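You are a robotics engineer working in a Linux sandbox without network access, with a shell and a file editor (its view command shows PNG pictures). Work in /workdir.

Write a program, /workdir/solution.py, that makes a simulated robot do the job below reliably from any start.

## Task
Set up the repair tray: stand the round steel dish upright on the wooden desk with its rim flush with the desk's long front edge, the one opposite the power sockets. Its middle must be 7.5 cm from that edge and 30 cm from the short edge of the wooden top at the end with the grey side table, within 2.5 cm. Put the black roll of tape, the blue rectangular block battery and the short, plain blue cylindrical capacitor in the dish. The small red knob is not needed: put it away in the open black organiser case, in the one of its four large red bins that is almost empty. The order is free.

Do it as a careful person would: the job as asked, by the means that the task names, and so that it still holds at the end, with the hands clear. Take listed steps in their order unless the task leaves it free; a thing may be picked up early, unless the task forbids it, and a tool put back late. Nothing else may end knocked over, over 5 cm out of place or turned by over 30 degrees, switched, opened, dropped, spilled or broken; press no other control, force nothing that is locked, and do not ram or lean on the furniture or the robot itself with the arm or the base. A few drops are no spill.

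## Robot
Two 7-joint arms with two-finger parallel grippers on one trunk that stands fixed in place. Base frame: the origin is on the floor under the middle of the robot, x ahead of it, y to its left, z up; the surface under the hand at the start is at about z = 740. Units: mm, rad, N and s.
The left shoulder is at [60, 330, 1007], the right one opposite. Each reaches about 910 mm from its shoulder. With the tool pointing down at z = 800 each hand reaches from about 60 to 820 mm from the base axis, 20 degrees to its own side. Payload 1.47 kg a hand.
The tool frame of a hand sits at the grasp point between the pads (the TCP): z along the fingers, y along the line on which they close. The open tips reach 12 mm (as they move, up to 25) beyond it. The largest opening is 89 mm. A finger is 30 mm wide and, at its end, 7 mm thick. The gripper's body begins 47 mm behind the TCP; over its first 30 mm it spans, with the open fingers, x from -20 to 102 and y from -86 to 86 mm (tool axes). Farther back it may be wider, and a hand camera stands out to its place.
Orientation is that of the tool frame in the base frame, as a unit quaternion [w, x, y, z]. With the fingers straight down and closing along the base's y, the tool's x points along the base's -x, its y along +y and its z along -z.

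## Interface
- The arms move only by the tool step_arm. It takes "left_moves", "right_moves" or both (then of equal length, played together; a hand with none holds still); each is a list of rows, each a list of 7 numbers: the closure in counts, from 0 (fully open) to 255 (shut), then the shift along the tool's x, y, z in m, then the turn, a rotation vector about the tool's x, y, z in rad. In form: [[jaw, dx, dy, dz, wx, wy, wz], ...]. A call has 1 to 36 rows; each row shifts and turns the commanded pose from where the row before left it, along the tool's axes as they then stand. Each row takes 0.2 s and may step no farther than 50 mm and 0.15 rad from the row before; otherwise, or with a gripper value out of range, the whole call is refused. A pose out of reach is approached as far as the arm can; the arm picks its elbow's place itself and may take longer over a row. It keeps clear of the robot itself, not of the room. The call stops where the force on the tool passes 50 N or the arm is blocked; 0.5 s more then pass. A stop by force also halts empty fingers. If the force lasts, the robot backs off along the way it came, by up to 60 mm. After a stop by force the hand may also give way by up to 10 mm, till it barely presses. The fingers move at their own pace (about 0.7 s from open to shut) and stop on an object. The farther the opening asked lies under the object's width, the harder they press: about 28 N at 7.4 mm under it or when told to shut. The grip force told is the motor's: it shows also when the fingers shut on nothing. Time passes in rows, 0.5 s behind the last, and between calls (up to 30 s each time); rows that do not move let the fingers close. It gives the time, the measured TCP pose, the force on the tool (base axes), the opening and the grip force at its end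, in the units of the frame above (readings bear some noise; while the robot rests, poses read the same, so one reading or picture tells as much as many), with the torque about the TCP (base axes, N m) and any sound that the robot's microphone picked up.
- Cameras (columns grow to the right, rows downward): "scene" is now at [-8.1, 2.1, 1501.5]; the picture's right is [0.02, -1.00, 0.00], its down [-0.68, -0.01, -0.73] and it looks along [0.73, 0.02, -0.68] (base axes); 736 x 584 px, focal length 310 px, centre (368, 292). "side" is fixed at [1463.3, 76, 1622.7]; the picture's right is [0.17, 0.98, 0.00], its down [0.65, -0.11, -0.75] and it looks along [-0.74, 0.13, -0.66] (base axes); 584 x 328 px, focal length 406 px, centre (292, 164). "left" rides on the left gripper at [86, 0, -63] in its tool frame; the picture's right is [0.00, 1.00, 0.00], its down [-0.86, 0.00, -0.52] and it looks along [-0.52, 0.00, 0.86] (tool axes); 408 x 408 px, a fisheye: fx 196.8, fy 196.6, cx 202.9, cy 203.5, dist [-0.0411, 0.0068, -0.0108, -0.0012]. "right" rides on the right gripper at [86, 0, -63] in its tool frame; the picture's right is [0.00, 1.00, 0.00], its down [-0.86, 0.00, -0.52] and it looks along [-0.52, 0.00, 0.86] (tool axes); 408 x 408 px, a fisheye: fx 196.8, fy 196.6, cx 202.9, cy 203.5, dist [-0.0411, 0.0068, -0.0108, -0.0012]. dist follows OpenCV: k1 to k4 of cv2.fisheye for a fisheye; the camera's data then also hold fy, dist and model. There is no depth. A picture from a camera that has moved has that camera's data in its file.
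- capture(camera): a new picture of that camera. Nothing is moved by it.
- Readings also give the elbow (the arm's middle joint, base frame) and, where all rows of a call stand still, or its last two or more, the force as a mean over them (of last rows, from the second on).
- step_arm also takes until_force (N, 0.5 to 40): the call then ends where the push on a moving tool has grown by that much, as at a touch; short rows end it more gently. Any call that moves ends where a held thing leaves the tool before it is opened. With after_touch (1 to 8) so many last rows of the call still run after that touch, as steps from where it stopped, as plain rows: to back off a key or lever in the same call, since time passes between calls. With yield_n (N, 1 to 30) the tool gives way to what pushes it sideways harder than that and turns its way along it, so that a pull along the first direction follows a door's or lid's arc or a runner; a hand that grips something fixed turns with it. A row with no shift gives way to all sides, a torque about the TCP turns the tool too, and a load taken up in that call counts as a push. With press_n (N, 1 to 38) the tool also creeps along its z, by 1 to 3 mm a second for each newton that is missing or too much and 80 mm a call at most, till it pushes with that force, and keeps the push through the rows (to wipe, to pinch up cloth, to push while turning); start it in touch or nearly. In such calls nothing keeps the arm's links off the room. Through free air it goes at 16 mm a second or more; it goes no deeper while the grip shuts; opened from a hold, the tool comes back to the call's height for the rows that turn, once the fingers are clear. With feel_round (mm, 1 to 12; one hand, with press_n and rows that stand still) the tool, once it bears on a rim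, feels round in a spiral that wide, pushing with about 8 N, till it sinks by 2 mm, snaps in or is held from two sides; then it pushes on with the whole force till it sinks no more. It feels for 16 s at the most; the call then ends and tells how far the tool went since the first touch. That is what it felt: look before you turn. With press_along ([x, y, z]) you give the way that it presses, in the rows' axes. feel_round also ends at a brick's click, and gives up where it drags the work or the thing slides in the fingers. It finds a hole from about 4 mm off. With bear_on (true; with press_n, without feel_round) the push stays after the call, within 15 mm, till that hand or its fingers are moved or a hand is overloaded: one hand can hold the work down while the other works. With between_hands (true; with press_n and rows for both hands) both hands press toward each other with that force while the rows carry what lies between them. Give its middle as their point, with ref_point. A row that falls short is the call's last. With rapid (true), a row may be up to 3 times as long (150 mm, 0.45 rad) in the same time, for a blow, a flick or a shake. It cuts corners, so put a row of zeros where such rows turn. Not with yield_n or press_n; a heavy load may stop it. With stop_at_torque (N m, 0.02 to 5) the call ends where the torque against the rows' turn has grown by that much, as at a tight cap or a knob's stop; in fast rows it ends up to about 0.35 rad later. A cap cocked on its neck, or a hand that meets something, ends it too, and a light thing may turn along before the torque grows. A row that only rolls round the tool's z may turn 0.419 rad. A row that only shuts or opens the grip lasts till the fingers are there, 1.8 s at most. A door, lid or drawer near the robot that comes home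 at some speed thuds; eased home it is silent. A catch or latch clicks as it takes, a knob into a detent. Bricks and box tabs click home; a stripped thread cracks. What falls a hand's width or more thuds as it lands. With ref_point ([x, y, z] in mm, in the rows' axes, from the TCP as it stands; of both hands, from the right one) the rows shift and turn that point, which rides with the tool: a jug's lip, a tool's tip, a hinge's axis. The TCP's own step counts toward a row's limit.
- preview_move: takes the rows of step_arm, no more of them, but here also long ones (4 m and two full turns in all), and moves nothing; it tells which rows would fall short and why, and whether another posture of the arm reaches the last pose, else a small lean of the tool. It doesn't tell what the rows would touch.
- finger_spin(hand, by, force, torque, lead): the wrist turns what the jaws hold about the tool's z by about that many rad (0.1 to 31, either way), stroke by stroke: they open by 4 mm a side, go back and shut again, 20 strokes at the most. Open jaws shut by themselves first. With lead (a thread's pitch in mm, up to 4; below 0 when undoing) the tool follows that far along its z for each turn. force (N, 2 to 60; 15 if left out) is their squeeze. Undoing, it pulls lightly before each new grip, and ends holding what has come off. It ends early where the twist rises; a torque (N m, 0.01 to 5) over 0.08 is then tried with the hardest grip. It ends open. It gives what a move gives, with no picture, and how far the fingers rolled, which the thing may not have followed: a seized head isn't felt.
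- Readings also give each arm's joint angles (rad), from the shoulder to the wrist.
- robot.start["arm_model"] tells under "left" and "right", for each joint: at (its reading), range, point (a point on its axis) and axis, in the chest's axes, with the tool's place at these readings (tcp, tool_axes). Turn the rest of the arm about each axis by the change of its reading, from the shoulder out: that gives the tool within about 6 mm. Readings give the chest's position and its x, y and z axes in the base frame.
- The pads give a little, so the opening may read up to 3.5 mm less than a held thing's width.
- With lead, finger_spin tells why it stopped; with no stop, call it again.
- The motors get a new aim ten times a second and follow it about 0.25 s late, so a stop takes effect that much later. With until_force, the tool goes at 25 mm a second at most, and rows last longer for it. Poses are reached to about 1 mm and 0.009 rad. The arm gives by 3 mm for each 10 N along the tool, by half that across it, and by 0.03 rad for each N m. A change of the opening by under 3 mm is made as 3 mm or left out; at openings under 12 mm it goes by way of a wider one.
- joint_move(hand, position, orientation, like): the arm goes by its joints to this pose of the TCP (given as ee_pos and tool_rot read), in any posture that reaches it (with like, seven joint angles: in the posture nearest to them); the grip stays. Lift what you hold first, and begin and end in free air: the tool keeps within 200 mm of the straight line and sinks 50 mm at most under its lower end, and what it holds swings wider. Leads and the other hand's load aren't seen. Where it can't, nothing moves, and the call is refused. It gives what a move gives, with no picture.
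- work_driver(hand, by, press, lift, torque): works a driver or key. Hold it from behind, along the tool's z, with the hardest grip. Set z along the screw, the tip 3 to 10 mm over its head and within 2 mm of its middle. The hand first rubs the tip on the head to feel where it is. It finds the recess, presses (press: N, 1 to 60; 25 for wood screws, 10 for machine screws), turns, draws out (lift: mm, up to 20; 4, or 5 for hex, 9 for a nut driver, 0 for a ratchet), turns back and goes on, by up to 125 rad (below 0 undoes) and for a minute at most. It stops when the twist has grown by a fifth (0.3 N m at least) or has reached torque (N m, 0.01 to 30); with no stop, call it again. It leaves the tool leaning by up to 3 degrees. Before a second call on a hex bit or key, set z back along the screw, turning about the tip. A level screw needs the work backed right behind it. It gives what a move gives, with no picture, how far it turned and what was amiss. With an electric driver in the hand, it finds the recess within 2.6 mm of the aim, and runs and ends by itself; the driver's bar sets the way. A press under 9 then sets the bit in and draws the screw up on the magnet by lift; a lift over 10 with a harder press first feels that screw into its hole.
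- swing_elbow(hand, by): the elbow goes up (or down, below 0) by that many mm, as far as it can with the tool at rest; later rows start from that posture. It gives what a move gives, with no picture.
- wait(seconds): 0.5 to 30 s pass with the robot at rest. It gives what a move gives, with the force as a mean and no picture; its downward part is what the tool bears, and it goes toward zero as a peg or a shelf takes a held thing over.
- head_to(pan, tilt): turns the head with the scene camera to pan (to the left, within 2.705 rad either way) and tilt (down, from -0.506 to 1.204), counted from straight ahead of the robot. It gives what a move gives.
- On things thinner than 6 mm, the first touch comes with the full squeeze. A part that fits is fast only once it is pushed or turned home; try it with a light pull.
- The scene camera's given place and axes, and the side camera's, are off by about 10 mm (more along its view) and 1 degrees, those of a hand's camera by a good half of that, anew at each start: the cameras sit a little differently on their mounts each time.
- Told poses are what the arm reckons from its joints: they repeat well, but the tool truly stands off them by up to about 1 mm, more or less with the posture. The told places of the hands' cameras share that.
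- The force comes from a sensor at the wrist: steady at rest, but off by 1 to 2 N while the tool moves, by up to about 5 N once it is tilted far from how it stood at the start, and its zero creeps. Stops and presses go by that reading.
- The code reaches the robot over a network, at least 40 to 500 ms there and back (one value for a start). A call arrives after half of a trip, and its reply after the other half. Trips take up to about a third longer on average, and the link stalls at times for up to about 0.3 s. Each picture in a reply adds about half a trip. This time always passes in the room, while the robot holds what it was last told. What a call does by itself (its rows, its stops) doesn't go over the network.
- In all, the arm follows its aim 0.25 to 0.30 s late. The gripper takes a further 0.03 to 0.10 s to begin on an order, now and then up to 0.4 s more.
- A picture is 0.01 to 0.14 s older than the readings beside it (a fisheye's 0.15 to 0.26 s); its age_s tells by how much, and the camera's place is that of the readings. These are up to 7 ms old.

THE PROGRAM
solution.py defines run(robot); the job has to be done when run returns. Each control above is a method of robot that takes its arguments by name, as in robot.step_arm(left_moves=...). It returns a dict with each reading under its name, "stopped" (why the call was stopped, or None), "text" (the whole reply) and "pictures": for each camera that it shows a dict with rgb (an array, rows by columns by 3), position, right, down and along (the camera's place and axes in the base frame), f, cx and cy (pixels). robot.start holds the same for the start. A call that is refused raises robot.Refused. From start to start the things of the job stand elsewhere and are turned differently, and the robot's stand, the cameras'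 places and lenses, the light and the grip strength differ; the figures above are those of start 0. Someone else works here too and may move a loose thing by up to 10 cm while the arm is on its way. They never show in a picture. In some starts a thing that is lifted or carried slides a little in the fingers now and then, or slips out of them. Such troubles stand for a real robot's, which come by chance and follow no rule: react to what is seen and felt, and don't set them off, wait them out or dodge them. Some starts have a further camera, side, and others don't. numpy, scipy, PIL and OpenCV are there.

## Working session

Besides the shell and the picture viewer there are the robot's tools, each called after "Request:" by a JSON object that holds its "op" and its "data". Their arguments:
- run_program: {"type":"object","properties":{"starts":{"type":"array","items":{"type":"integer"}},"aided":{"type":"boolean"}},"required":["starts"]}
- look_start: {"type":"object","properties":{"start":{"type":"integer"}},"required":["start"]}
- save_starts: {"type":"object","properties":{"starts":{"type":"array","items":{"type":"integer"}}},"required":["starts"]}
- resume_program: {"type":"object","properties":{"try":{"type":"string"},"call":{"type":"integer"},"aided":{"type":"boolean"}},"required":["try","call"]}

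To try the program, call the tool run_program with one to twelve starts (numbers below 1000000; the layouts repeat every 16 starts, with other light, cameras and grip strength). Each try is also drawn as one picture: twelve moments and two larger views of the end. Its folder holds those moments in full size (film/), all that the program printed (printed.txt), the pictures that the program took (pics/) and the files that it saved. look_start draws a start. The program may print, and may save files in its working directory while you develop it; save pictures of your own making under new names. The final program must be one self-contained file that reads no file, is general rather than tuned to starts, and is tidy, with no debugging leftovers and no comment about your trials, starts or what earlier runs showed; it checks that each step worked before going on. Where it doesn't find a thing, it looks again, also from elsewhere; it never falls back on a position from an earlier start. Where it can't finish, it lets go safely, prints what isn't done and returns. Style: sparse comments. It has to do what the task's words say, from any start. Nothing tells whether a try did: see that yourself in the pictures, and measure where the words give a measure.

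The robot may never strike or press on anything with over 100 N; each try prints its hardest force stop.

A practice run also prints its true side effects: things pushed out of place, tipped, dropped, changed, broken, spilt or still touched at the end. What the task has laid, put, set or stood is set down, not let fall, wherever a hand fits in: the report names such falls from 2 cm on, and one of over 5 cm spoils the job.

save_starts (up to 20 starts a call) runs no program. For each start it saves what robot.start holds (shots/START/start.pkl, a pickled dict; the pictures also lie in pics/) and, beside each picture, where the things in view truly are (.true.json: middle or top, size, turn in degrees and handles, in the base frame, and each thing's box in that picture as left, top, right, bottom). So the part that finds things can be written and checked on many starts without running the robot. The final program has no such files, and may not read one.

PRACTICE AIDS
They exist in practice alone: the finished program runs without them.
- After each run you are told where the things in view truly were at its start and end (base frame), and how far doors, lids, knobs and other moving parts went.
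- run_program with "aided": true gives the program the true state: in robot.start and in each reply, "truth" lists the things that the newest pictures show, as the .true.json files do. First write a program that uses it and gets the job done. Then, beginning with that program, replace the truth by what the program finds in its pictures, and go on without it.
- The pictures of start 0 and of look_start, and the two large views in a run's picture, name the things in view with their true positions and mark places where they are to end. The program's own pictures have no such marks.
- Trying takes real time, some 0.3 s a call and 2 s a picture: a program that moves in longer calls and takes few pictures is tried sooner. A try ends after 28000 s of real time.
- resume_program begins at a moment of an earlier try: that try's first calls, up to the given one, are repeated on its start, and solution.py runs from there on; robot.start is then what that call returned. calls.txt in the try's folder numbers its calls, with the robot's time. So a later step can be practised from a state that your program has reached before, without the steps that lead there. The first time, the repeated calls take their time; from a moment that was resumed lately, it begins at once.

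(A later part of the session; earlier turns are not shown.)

View /workdir/view/s0_scene.png

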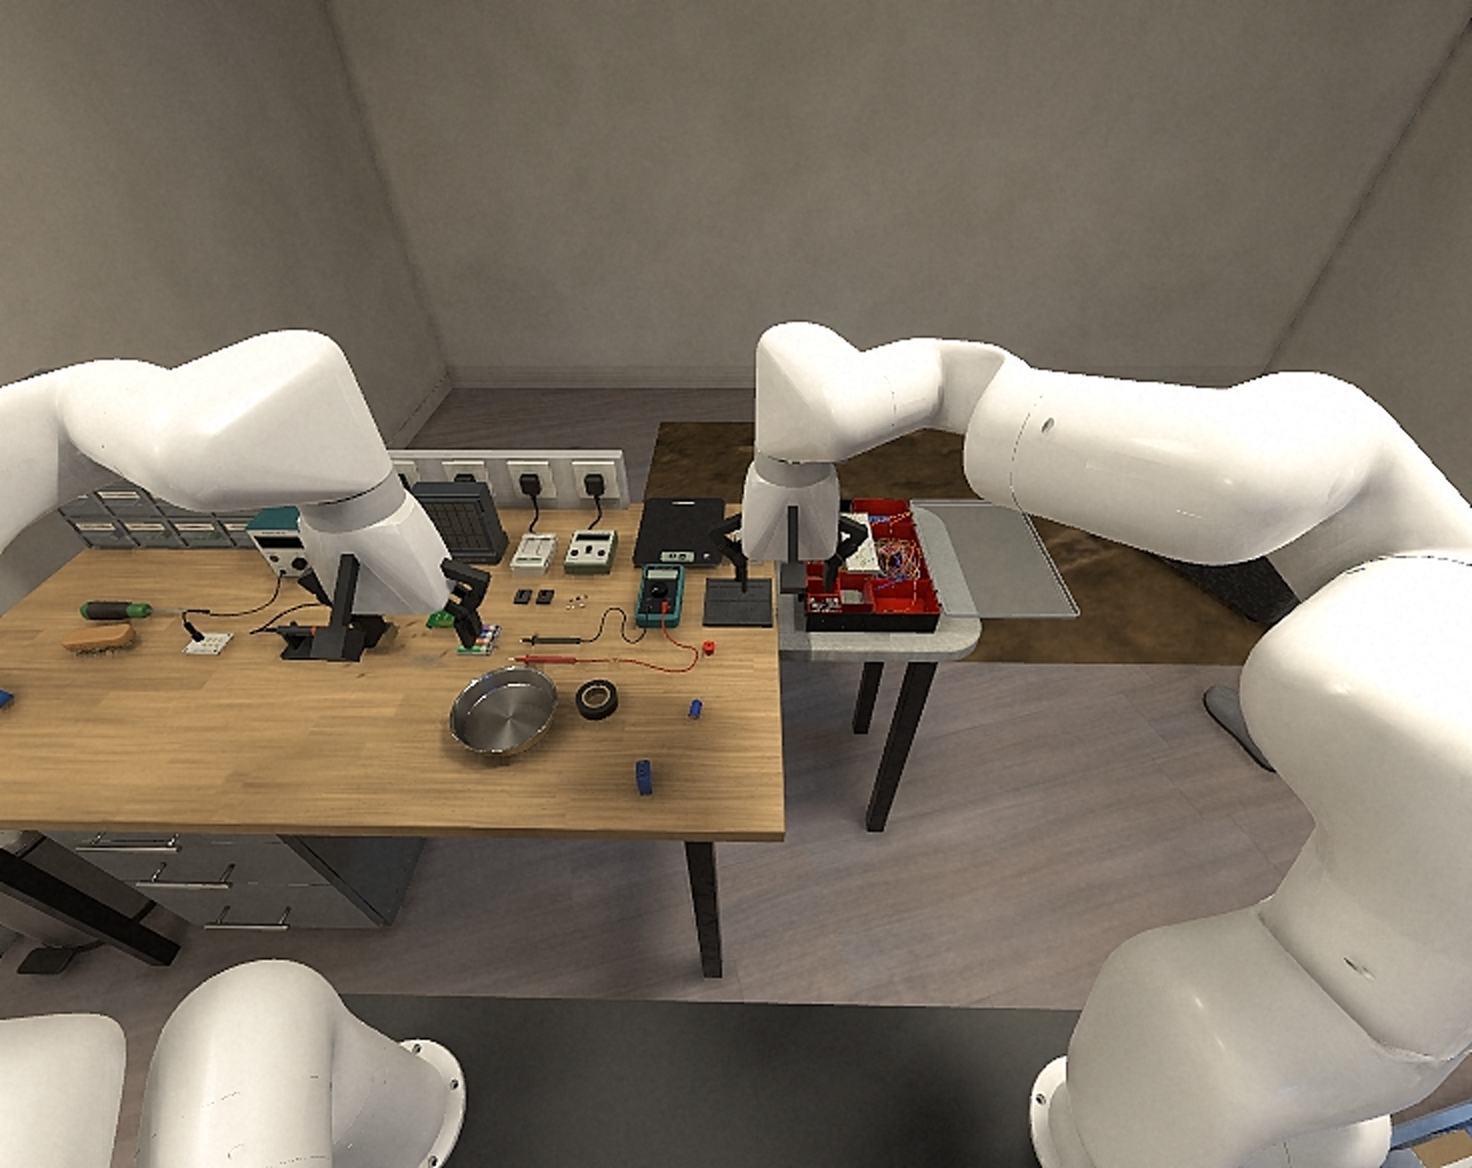

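View /workdir/view/s0_right.png

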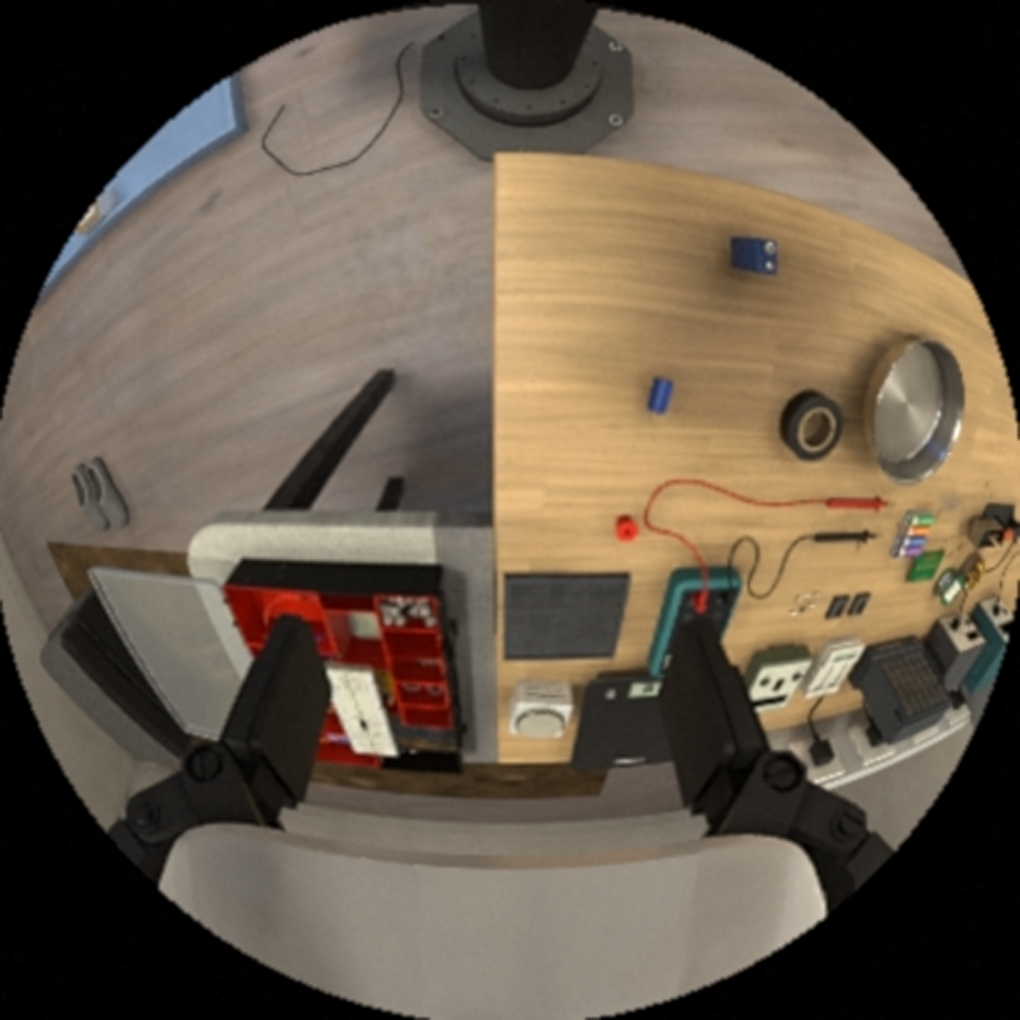

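View /workdir/view/s0_side.png

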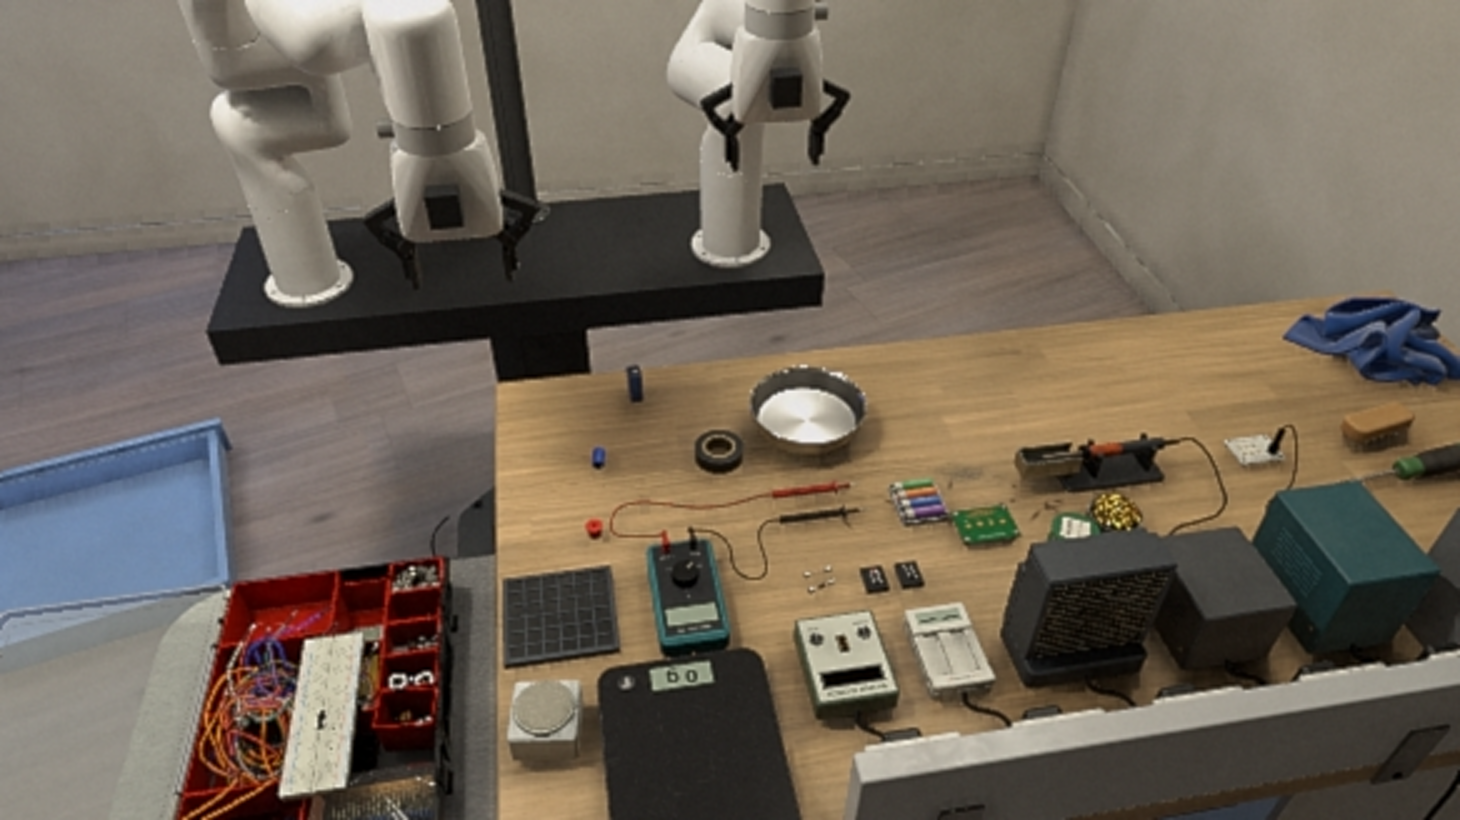

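```bash
cd /workdir; cat > mont.py <<'E'
import pickle,cv2,numpy as np,sys
def load(s): return pickle.load(open(f'shots/{s}/start.pkl','rb'))
for c,sz in(('scene',(490,390)),('right',(408,408))):
    ims=[cv2.resize(load(s)['pictures'][c]['rgb'],sz,interpolation=cv2.INTER_AREA) for s in range(16)]
    M=np.vstack([np.hstack(ims[i*4:i*4+4]) for i in range(4)])
    cv2.imwrite(f'view/all_{c}.png',M[...,::-1])
for s in range(16):
    d=load(s); print(s,[(c,p['rgb'].shape,p['f'],p['cx'],p['cy'],p.get('dist')) for c,p in d['pictures'].items() if c in('scene','right')])
E
python3 mont.py
```

```text
0 [('scene', (584, 736, 3), 310.4, 368.0, 292.0, None), ('right', (408, 408, 3), 196.8, 202.9, 203.5, array([-0.0411,  0.0068, -0.0108, -0.0012]))]
1 [('scene', (584, 736, 3), 290.0, 368.0, 292.0, None), ('right', (408, 408, 3), 196.8, 202.9, 203.5, array([-0.0411,  0.0068, -0.0108, -0.0012]))]
2 [('scene', (584, 736, 3), 336.4, 368.0, 292.0, None), ('right', (408, 408, 3), 196.8, 202.9, 203.5, array([-0.0411,  0.0068, -0.0108, -0.0012]))]
3 [('scene', (584, 736, 3), 350.7, 368.0, 292.0, None), ('right', (408, 408, 3), 196.8, 202.9, 203.5, array([-0.0411,  0.0068, -0.0108, -0.0012]))]
4 [('scene', (584, 736, 3), 276.1, 368.0, 292.0, None), ('right', (408, 408, 3), 196.8, 202.9, 203.5, array([-0.0411,  0.0068, -0.0108, -0.0012]))]
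5 [('scene', (584, 736, 3), 282.3, 368.0, 292.0, None), ('right', (408, 408, 3), 196.8, 202.9, 203.5, array([-0.0411,  0.0068, -0.0108, -0.0012]))]
6 [('scene', (584, 736, 3), 339.3, 368.0, 292.0, None), ('right', (408, 408, 3), 196.8, 202.9, 203.5, array([-0.0411,  0.0068, -0.0108, -0.0012]))]
7 [('scene', (584, 736, 3), 376.9, 368.0, 292.0, None), ('right', (408, 408, 3), 196.8, 202.9, 203.5, array([-0.0411,  0.0068, -0.0108, -0.0012]))]
8 [('scene', (584, 736, 3), 301.9, 368.0, 292.0, None), ('right', (408, 408, 3), 196.8, 202.9, 203.5, array([-0.0411,  0.0068, -0.0108, -0.0012]))]
9 [('scene', (584, 736, 3), 319.0, 368.0, 292.0, None), ('right', (408, 408, 3), 196.8, 202.9, 203.5, array([-0.0411,  0.0068, -0.0108, -0.0012]))]
10 [('scene', (584, 736, 3), 340.7, 368.0, 292.0, None), ('right', (408, 408, 3), 196.8, 202.9, 203.5, array([-0.0411,  0.0068, -0.0108, -0.0012]))]
11 [('scene', (584, 736, 3), 381.7, 368.0, 292.0, None), ('right', (408, 408, 3), 196.8, 202.9, 203.5, array([-0.0411,  0.0068, -0.0108, -0.0012]))]
12 [('scene', (584, 736, 3), 280.2, 368.0, 292.0, None), ('right', (408, 408, 3), 196.8, 202.9, 203.5, array([-0.0411,  0.0068, -0.0108, -0.0012]))]
13 [('scene', (584, 736, 3), 367.9, 368.0, 292.0, None), ('right', (408, 408, 3), 196.8, 202.9, 203.5, array([-0.0411,  0.0068, -0.0108, -0.0012]))]
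14 [('scene', (584, 736, 3), 376.9, 368.0, 292.0, None), ('right', (408, 408, 3), 196.8, 202.9, 203.5, array([-0.0411,  0.0068, -0.0108, -0.0012]))]
15 [('scene', (584, 736, 3), 331.4, 368.0, 292.0, None), ('right', (408, 408, 3), 196.8, 202.9, 203.5, array([-0.0411,  0.0068, -0.0108, -0.0012]))]
```

View /workdir/view/all_scene.png

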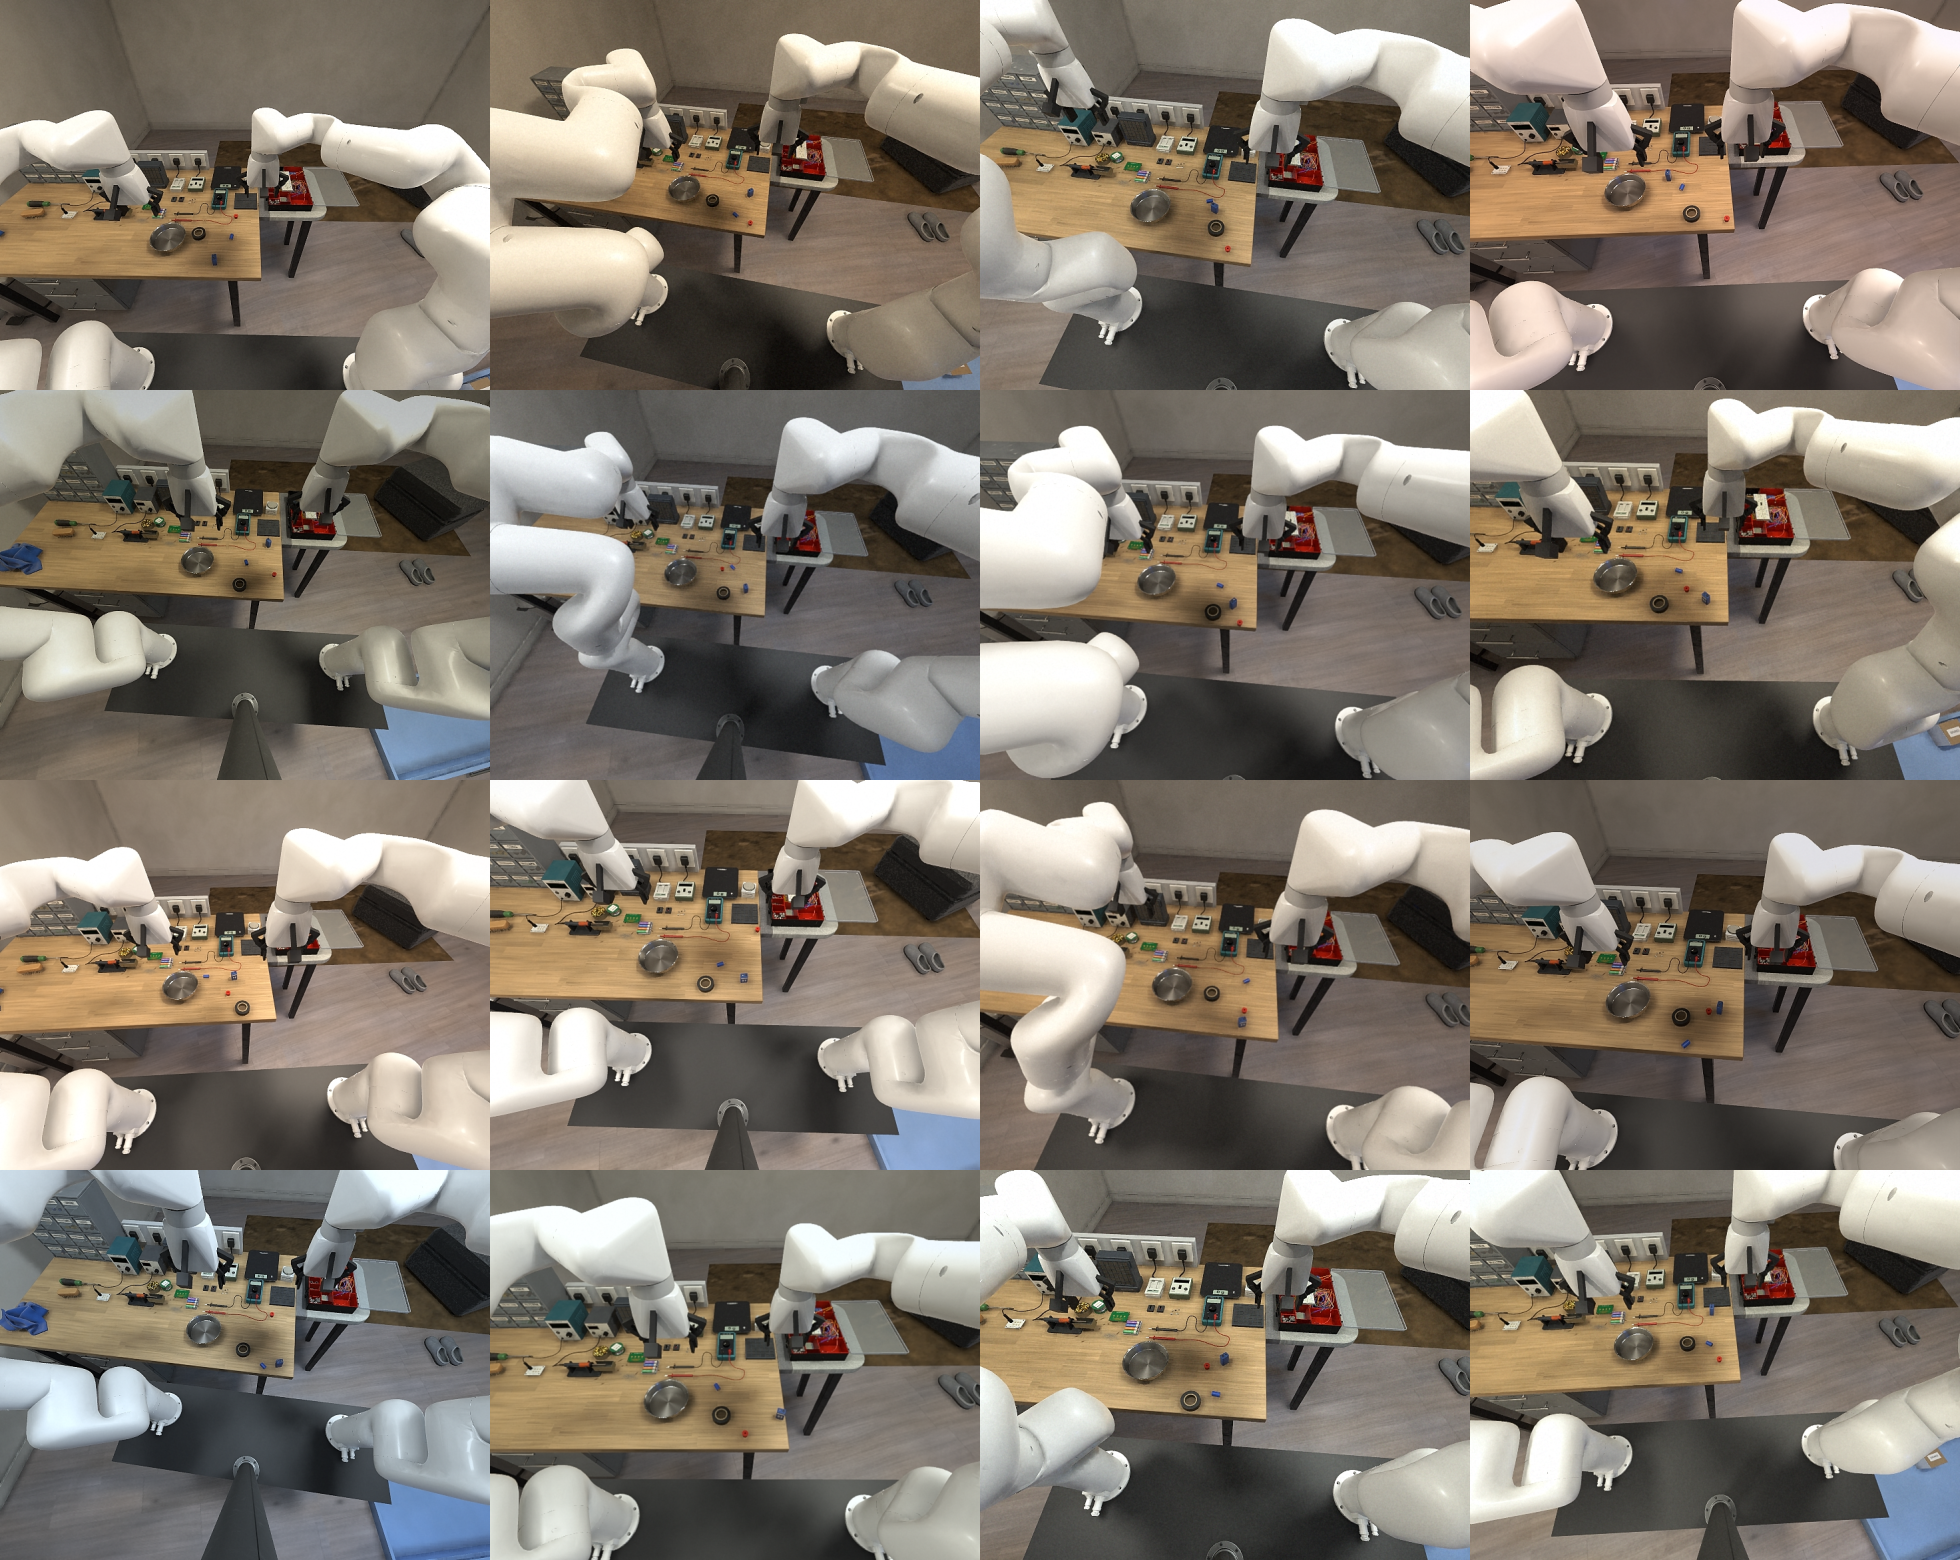

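View /workdir/view/all_right.png

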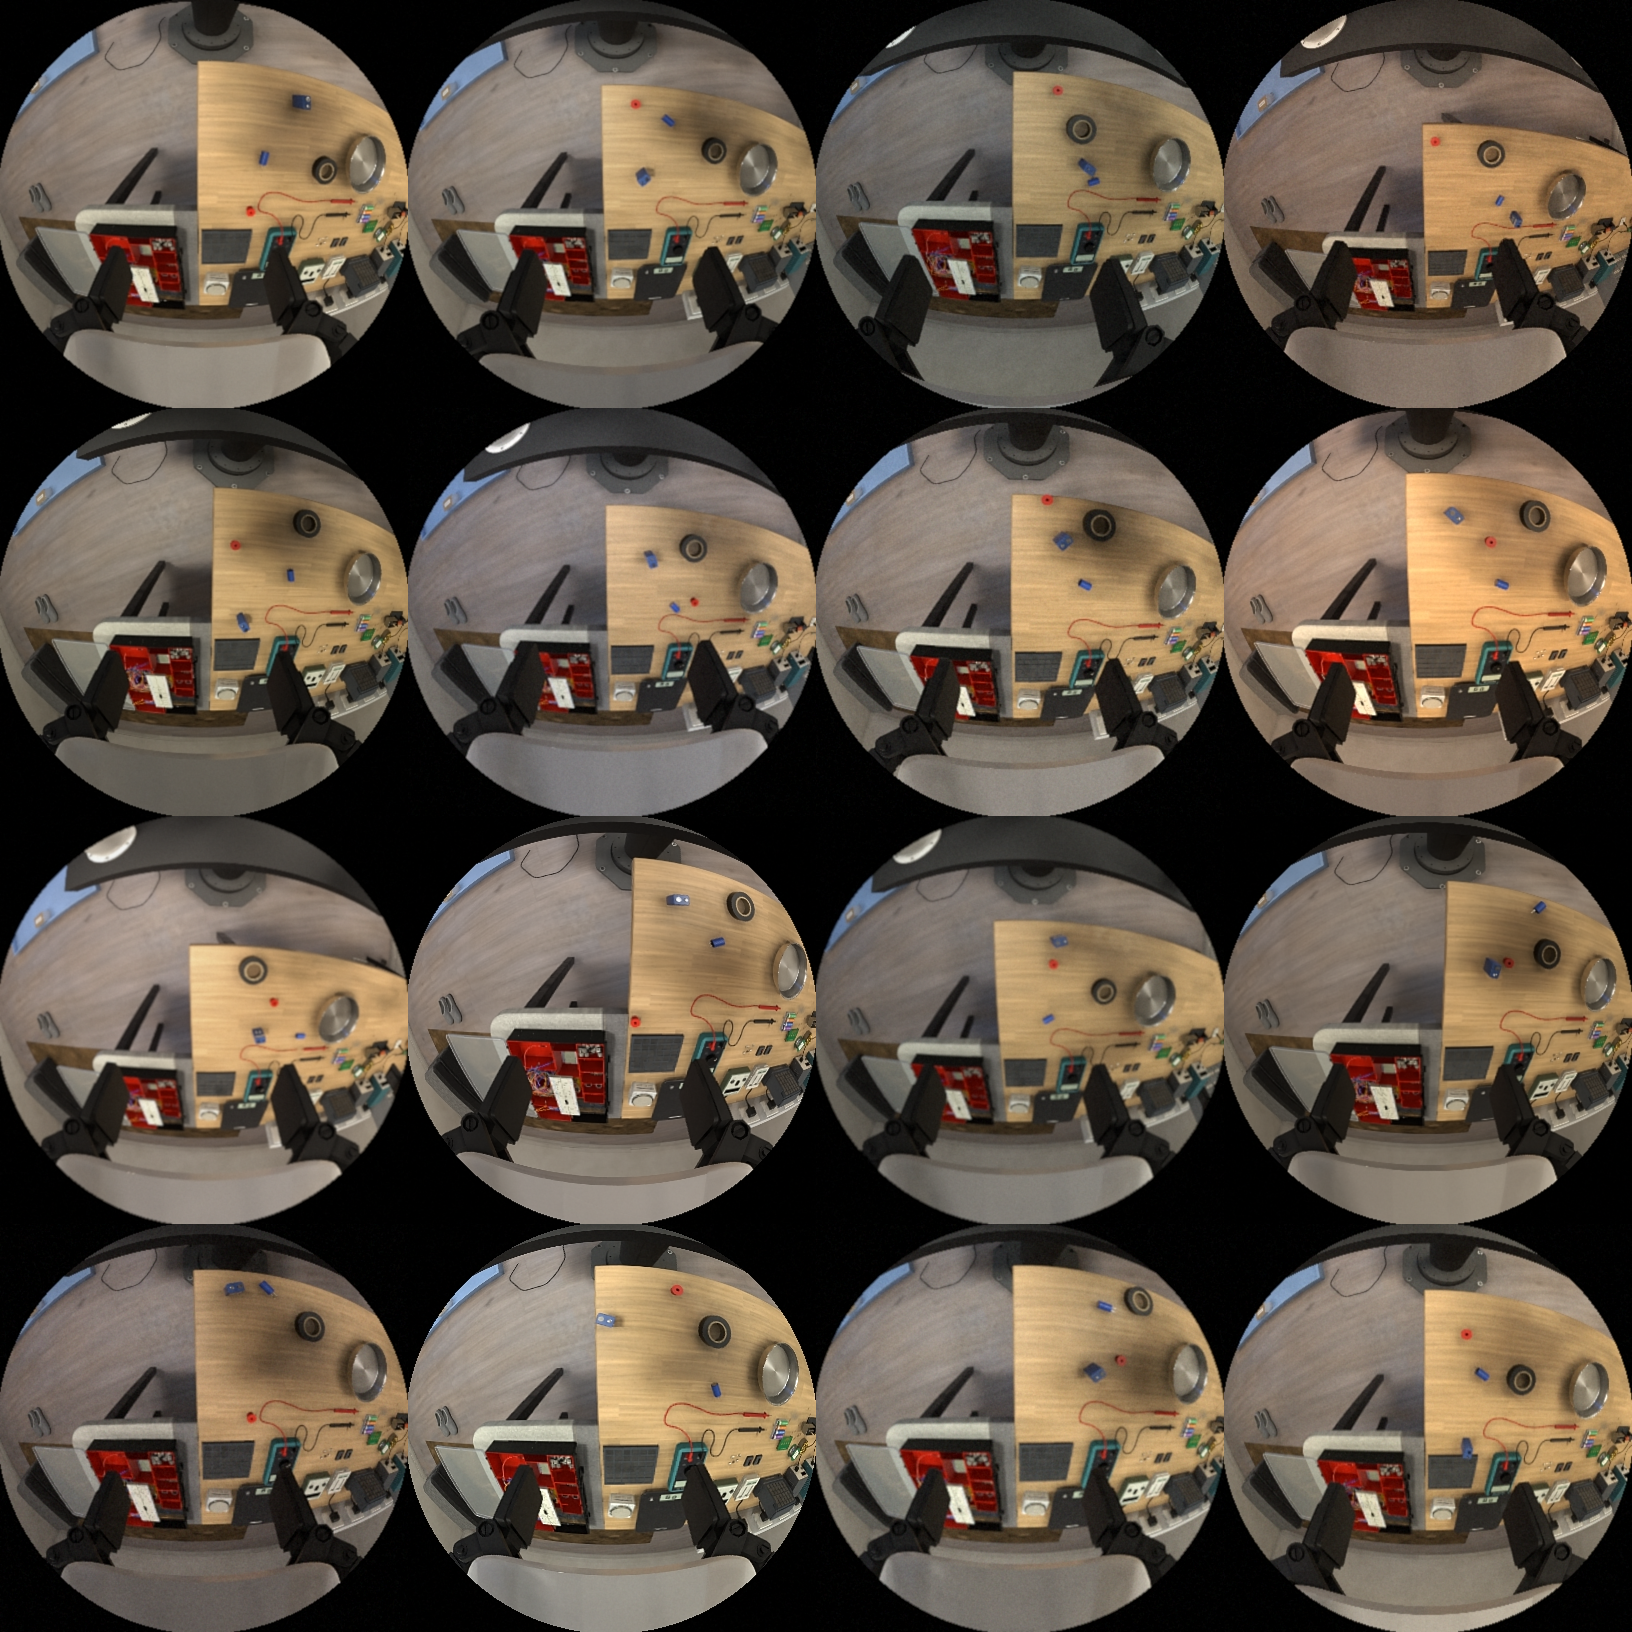

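```bash
cd /workdir; cat > cams.py <<'E'
import pickle,numpy as np
from scipy.spatial.transform import Rotation as Ro
np.set_printoptions(precision=2,suppress=True,linewidth=200)
for s in range(16):
    d=pickle.load(open(f'shots/{s}/start.pkl','rb'))
    o=[]
    for h in('left','right'):
        q=d[h+'_tool_rot'];R=Ro.from_quat(q[1:]+q[:1]).as_matrix();p=d['pictures'][h]
        o+=[R.T@(p['position']-d[h+'_ee_pos']),R.T@p['along']]
    print(s,*o,np.array(d['left_joint angles']),np.array(d['right_joint angles']))
E
python3 cams.py
cat > solution.py <<'E'
import numpy as np, time, pickle
from scipy.spatial.transform import Rotation as Ro
def rot(q): return Ro.from_quat(list(q[1:])+[q[0]])
def down(yaw,tilt=0): return Ro.from_euler('z',yaw)*Ro.from_euler('y',np.pi+tilt)
def run(robot):
    st=dict(robot.start); log=[]
    print([a for a in dir(robot) if not a.startswith('_')])
    def go(h,p,R,jaw=0,step=40,**k):
        p0=np.array(st[h+'_ee_pos']);R0=rot(st[h+'_tool_rot'])
        w=(R0.inv()*R).as_rotvec();d=np.array(p)-p0
        n=int(max(1,np.ceil(np.linalg.norm(d)/step),np.ceil(np.linalg.norm(w)/.14)))
        rows=[[jaw,*((R0*Ro.from_rotvec(w*i/n)).inv().apply(d/n)/1000),*(w/n)] for i in range(n)]
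        t=time.time()
        r=robot.step_arm(**{h+'_moves':[[float(x) for x in r] for r in rows]},**k)
        st.update(r); log.append(r)
        print(h,np.round(p),'->',r[h+'_ee_pos'],r[h+'_tool_rot'],r['stopped'],list(r['pictures']),r['time_s'],r[h+'_opening'],r[h+'_contact_force'],round(time.time()-t,1))
        return r
    r=go('right',[640,-290,950],down(0)); print(r['text'])
    r=robot.capture(camera='right'); print(r.keys(), r['text']); log.append(r)
    go('right',[700,-261,880],down(0))
    go('right',[740,-261,850],down(0))
    go('right',[740,-261,930],down(0,0.4))
    go('right',[450,-350,1000],down(0))
    go('left',[560,350,900],down(0))
    go('left',[500,350,830],down(0))
    go('left',[400,350,850],down(0))
    go('left',[400,350,765],down(0))
    go('left',[400,350,880],down(0))
    go('left',[411,137,880],down(0))
    go('left',[411,137,830],down(0))
    go('left',[538,77,830],down(0))
    go('left',[538,77,790],down(0))
    go('left',[538,77,880],down(0))
    go('left',[400,300,880],down(0))
    for jaw in (0,60,120,170,210,255):
        go('left',[400,250,785],down(0),jaw)
        r=go('left',[400,250,740],down(0),jaw,step=3,until_force=3)
        r=robot.wait(seconds=0.5); st.update(r); print('   ',r['left_ee_pos'],r['left_contact_force'],r['left_opening'])
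    print(r['text'])
    go('left',[400,250,900],down(0),0)
    pickle.dump(log,open('log.pkl','wb'))
E
```

```text
0 [ 86.2   0.5 -63.5] [-0.52 -0.    0.86] [ 86.1   0.5 -63. ] [-0.52 -0.    0.86] [ 1.08 -0.75 -0.71  2.19 -0.46  1.57 -2.62] [ 0.18  0.23  0.43  1.6  -0.1   1.33 -2.51]
1 [ 87.1   0.2 -63.3] [-0.52 -0.    0.86] [ 86.8   0.3 -63.2] [-0.52  0.    0.86] [-1.02 -0.62  0.75  2.14  0.41  1.49  2.73] [ 0.47  0.1   0.19  1.56 -0.02  1.48 -2.48]
2 [ 85.7   0.9 -63.3] [-0.52 -0.    0.86] [ 86.07   0.63 -63.47] [-0.52  0.    0.86] [-0.43 -0.16  0.09  1.81  0.02  1.49  2.8 ] [ 0.62 -0.13  0.09  1.83  0.01  1.45 -2.43]
3 [ 87.    0.3 -63.3] [-0.51 -0.    0.86] [ 87.    0.5 -63.4] [-0.52 -0.    0.86] [ 0.91 -0.54 -0.3   2.11 -0.15  1.55 -2.49] [ 0.81 -0.28 -0.14  1.97 -0.04  1.45 -2.47]
4 [ 86.6   0.5 -63.3] [-0.52 -0.    0.86] [ 86.17   0.6  -63.37] [-0.52 -0.    0.86] [ 1.07 -0.47 -0.4   2.08 -0.18  1.5  -2.42] [ 1.46 -0.45 -0.85  2.01 -0.34  1.44 -2.44]
5 [ 85.6  -0.4 -63.1] [-0.52 -0.    0.86] [ 85.9   -0.23 -63.5 ] [-0.52 -0.    0.86] [-1.59 -0.41  1.25  2.02  0.41  1.28  2.65] [ 0.77 -0.25 -0.1   1.96 -0.02  1.42 -2.47]
6 [ 86.1   1.  -62.6] [-0.52 -0.    0.86] [ 86.3   1.  -63.5] [-0.52 -0.    0.86] [-1.01 -0.62  0.78  2.19  0.42  1.43  2.75] [ 0.47  0.08  0.18  1.75 -0.02  1.31 -2.49]
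7 [ 85.92  -1.02 -63.13] [-0.52  0.    0.86] [ 85.9  -0.6 -63.4] [-0.52  0.    0.86] [ 1.11 -0.81 -0.61  2.21 -0.43  1.64 -2.52] [ 0.26  0.23  0.41  1.61 -0.09  1.32 -2.46]
8 [ 86.33   0.9  -63.13] [-0.52  0.    0.85] [ 86.43   0.8  -63.33] [-0.52  0.    0.86] [ 1.27 -0.41 -0.88  2.08 -0.33  1.34 -2.63] [ 1.05 -0.37 -0.37  2.03 -0.13  1.46 -2.42]
9 [ 86.67   0.7  -63.27] [-0.52  0.    0.86] [ 86.7    0.85 -63.5 ] [-0.52 -0.    0.86] [ 1.21 -0.64 -0.89  2.16 -0.49  1.44 -2.63] [ 1.45 -0.28 -0.88  2.04 -0.23  1.29 -2.48]
10 [ 87.27  -0.07 -63.07] [-0.52  0.    0.86] [ 87.3   -0.13 -63.3 ] [-0.52  0.    0.86] [-1.83 -0.46  1.54  1.8   0.47  1.38  2.75] [ 0.82 -0.31 -0.17  2.03 -0.05  1.42 -2.48]
11 [ 85.8   -0.74 -63.1 ] [-0.52  0.    0.86] [ 85.9  -0.3 -63.2] [-0.52  0.    0.86] [ 1.34 -0.91 -0.86  2.21 -0.64  1.61 -2.46] [ 0.46 -0.06  0.09  1.92  0.01  1.28 -2.6 ]
12 [ 85.9   0.6 -63.1] [-0.52 -0.    0.86] [ 86.    0.8 -63.5] [-0.52 -0.    0.86] [ 1.07 -0.54 -0.41  2.12 -0.21  1.52 -2.42] [ 1.46 -0.3  -0.88  2.04 -0.24  1.31 -2.48]
13 [ 87.4   -0.13 -63.  ] [-0.52 -0.    0.86] [ 87.    0.1 -63.2] [-0.52 -0.    0.86] [ 1.1  -0.5  -0.43  2.12 -0.2   1.49 -2.41] [ 0.72 -0.13 -0.22  2.05 -0.03  1.23 -2.62]
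14 [ 85.1  -0.3 -62.9] [-0.52 -0.    0.86] [ 85.5  -0.3 -63.3] [-0.52 -0.    0.86] [-0.83 -0.44  0.59  2.28  0.25  1.24  2.77] [ 0.45 -0.06  0.09  1.96  0.01  1.24 -2.6 ]
15 [ 85.7    0.97 -63.  ] [-0.52  0.    0.86] [ 85.5   0.8 -63.6] [-0.52 -0.    0.86] [ 1.42 -0.84 -0.79  2.19 -0.55  1.61 -2.34] [ 0.45 -0.07  0.09  1.87  0.01  1.34 -2.6 ]
```

Request:
{"op": "run_program", "data": {"starts": [0], "aided": true}}

```text
start 0: the program ran to its end; ended at 63 s after 36 calls; force stops 0; side effects: none; picture: runs/002_start0/film.png
truly, at the start (base frame, mm): steel parts dish middle [510.0, 350.0, 761.0], turned -90.0 degrees; electronics desk top [600.0, 620.0, 740.0], turned -90.0 degrees; insulating tape middle [547.0, 228.0, 749.0], turned -83.0 degrees; parts dish top [510.0, 350.0, 754.0], turned -90.0 degrees; block battery middle [411.0, 137.0, 764.0], turned -174.0 degrees; large capacitor middle [538.0, 77.0, 748.0], turned -98.0 degrees; spare knob middle [652.0, 64.0, 748.0], turned 22.0 degrees; front corner bin top [740.0, -261.0, 744.0], turned -90.0 degrees; push switch bin middle [720.0, -127.0, 765.0], turned -90.0 degrees; front case latch middle [767.0, -93.0, 765.0], turned to 178.0 degrees (shut 0.0, open 178.0); red test lead middle [640.0, 156.0, 746.0]; brass potentiometer bin middle [760.0, -127.0, 765.0], turned -90.0 degrees; new carbon filter middle [765.0, 18.0, 745.0], turned -90.0 degrees; display bin middle [760.0, -181.0, 765.0], turned -90.0 degrees; stepper driver board middle [800.0, -120.0, 764.0], turned -89.0 degrees; driver board bin middle [800.0, -127.0, 765.0], turned -90.0 degrees
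truly, at the end (base frame, mm): steel parts dish middle [510.0, 350.0, 761.0], turned -90.0 degrees; electronics desk top [600.0, 620.0, 740.0], turned -90.0 degrees; insulating tape middle [547.0, 228.0, 749.0], turned -83.0 degrees; parts dish top [510.0, 350.0, 754.0], turned -90.0 degrees; block battery middle [411.0, 137.0, 764.0], turned -174.0 degrees; large capacitor middle [538.0, 77.0, 748.0], turned -98.0 degrees; spare knob middle [652.0, 64.0, 748.0], turned 22.0 degrees; front corner bin top [740.0, -261.0, 744.0], turned -90.0 degrees; red probe middle [628.0, 335.0, 745.0], turned -90.0 degrees; red test lead middle [640.0, 156.0, 746.0]; black probe middle [670.0, 335.0, 745.0], turned -90.0 degrees; black test lead middle [702.0, 222.0, 746.0]; black test lead plug middle [710.0, 170.0, 779.0], turned -90.0 degrees; green rechargeable cell middle [646.0, 450.0, 748.0], turned -90.0 degrees; red test lead plug middle [710.0, 140.0, 779.0], turned -90.0 degrees; orange rechargeable cell middle [661.0, 450.0, 748.0], turned -90.0 degrees
truly, parts that move: front case latch turns from 0 (shut) to 178 (open) degrees: 178 at the start, 178 to 178 on the way, 178 at the end; meter dial turns from 0 (shut) to 270 (open) degrees: 0 at the start, 0 to 0 on the way, 0 at the end
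[399.6, 250.0, 763.2] [0.002, 0.001, 1.0, -0.001] stopped in row 9 (left hand): the force on the tool changed by as much as was asked; the commanded pose now lies on the row's line, as far along as the tool got [] 44.7 46.7 [-0.4, -0.2, 1.0] 2.6
    [399.6, 250.0, 763.2] [-0.3, -0.2, 0.8] 46.7
left [400 250 785] -> [400.4, 249.6, 784.7] [-0.002, -0.004, 1.0, -0.001] None [] 47.3 30.1 [-0.2, 0.0, -0.1] 1.8
left [400 250 740] -> [399.8, 249.9, 764.9] [-0.001, -0.001, 1.0, 0.0] stopped in row 9 (left hand): the force on the tool changed by as much as was asked; the commanded pose now lies on the row's line, as far along as the tool got [] 49.7 30.1 [0.2, 0.2, 0.0] 2.9
    [399.6, 249.8, 764.9] [0.3, 0.2, 0.2] 30.1
left [400 250 785] -> [400.3, 250.7, 784.5] [0.0, -0.001, 1.0, -0.001] None [] 52.4 16.0 [-0.1, -0.2, 0.0] 1.4
left [400 250 740] -> [400.4, 250.0, 765.1] [0.0, -0.001, 1.0, 0.0] stopped in row 9 (left hand): the force on the tool changed by as much as was asked; the commanded pose now lies on the row's line, as far along as the tool got [] 54.7 16.0 [-0.1, -0.1, 0.1] 2.3
    [400.4, 249.9, 765.1] [0.1, -0.2, 0.4] 16.0
left [400 250 785] -> [400.1, 251.0, 784.7] [0.0, 0.004, 1.0, -0.001] None [] 57.3 0.0 [-0.1, -0.2, 0.2] 1.6
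left [400 250 740] -> [400.4, 250.0, 764.4] [0.0, 0.003, 1.0, 0.003] stopped in row 9 (left hand): the force on the tool changed by as much as was asked; the commanded pose now lies on the row's line, as far along as the tool got [] 59.9 0.0 [-0.4, 0.2, 1.2] 3.2
    [400.3, 250.0, 764.4] [-0.2, -0.2, 0.2] 0.0
time_s: 61.0
left_ee_pos: [400.3, 250.0, 764.4]
left_tool_rot: [0.0, 0.002, 1.0, 0.003]
left_contact_force: [-0.2, -0.2, 0.2]
left_mean force: [-0.07, -0.1, 0.31]
left_wrist_torque: [0.01, -0.04, 0.0]
left_opening: 0.0
left_grasp_force: 22.0
left_joint angles: [0.923, 0.073, -0.67, 2.683, 0.099, 0.403, -2.985]
left_elbow: [124.1, 300.1, 1295.8]
right_ee_pos: [451.0, -349.3, 999.8]
right_tool_rot: [-0.004, 0.001, 1.0, 0.001]
right_contact_force: [-0.1, 0.1, -0.1]
right_mean force: [-0.08, -0.05, -0.15]
right_wrist_torque: [-0.02, -0.01, 0.0]
right_opening: 88.8
right_grasp_force: 0.0
right_joint angles: [-2.063, 0.525, 2.192, 2.208, -0.433, 1.293, -2.812]
right_elbow: [41.0, -455.9, 1276.1]
chest position: [0.1, -0.1, 1007.1]
chest axes: [[1.0, 0.0, 0.0], [0.0, 1.0, 0.0], [0.0, 0.0, 1.0]]
head pan, tilt: [0.021, 0.75]
left [400 250 900] -> [399.4, 250.7, 899.7] [0.003, 0.0, 1.0, 0.001] None [] 62.5 88.8 [0.1, 0.6, 0.5] 1.4
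```

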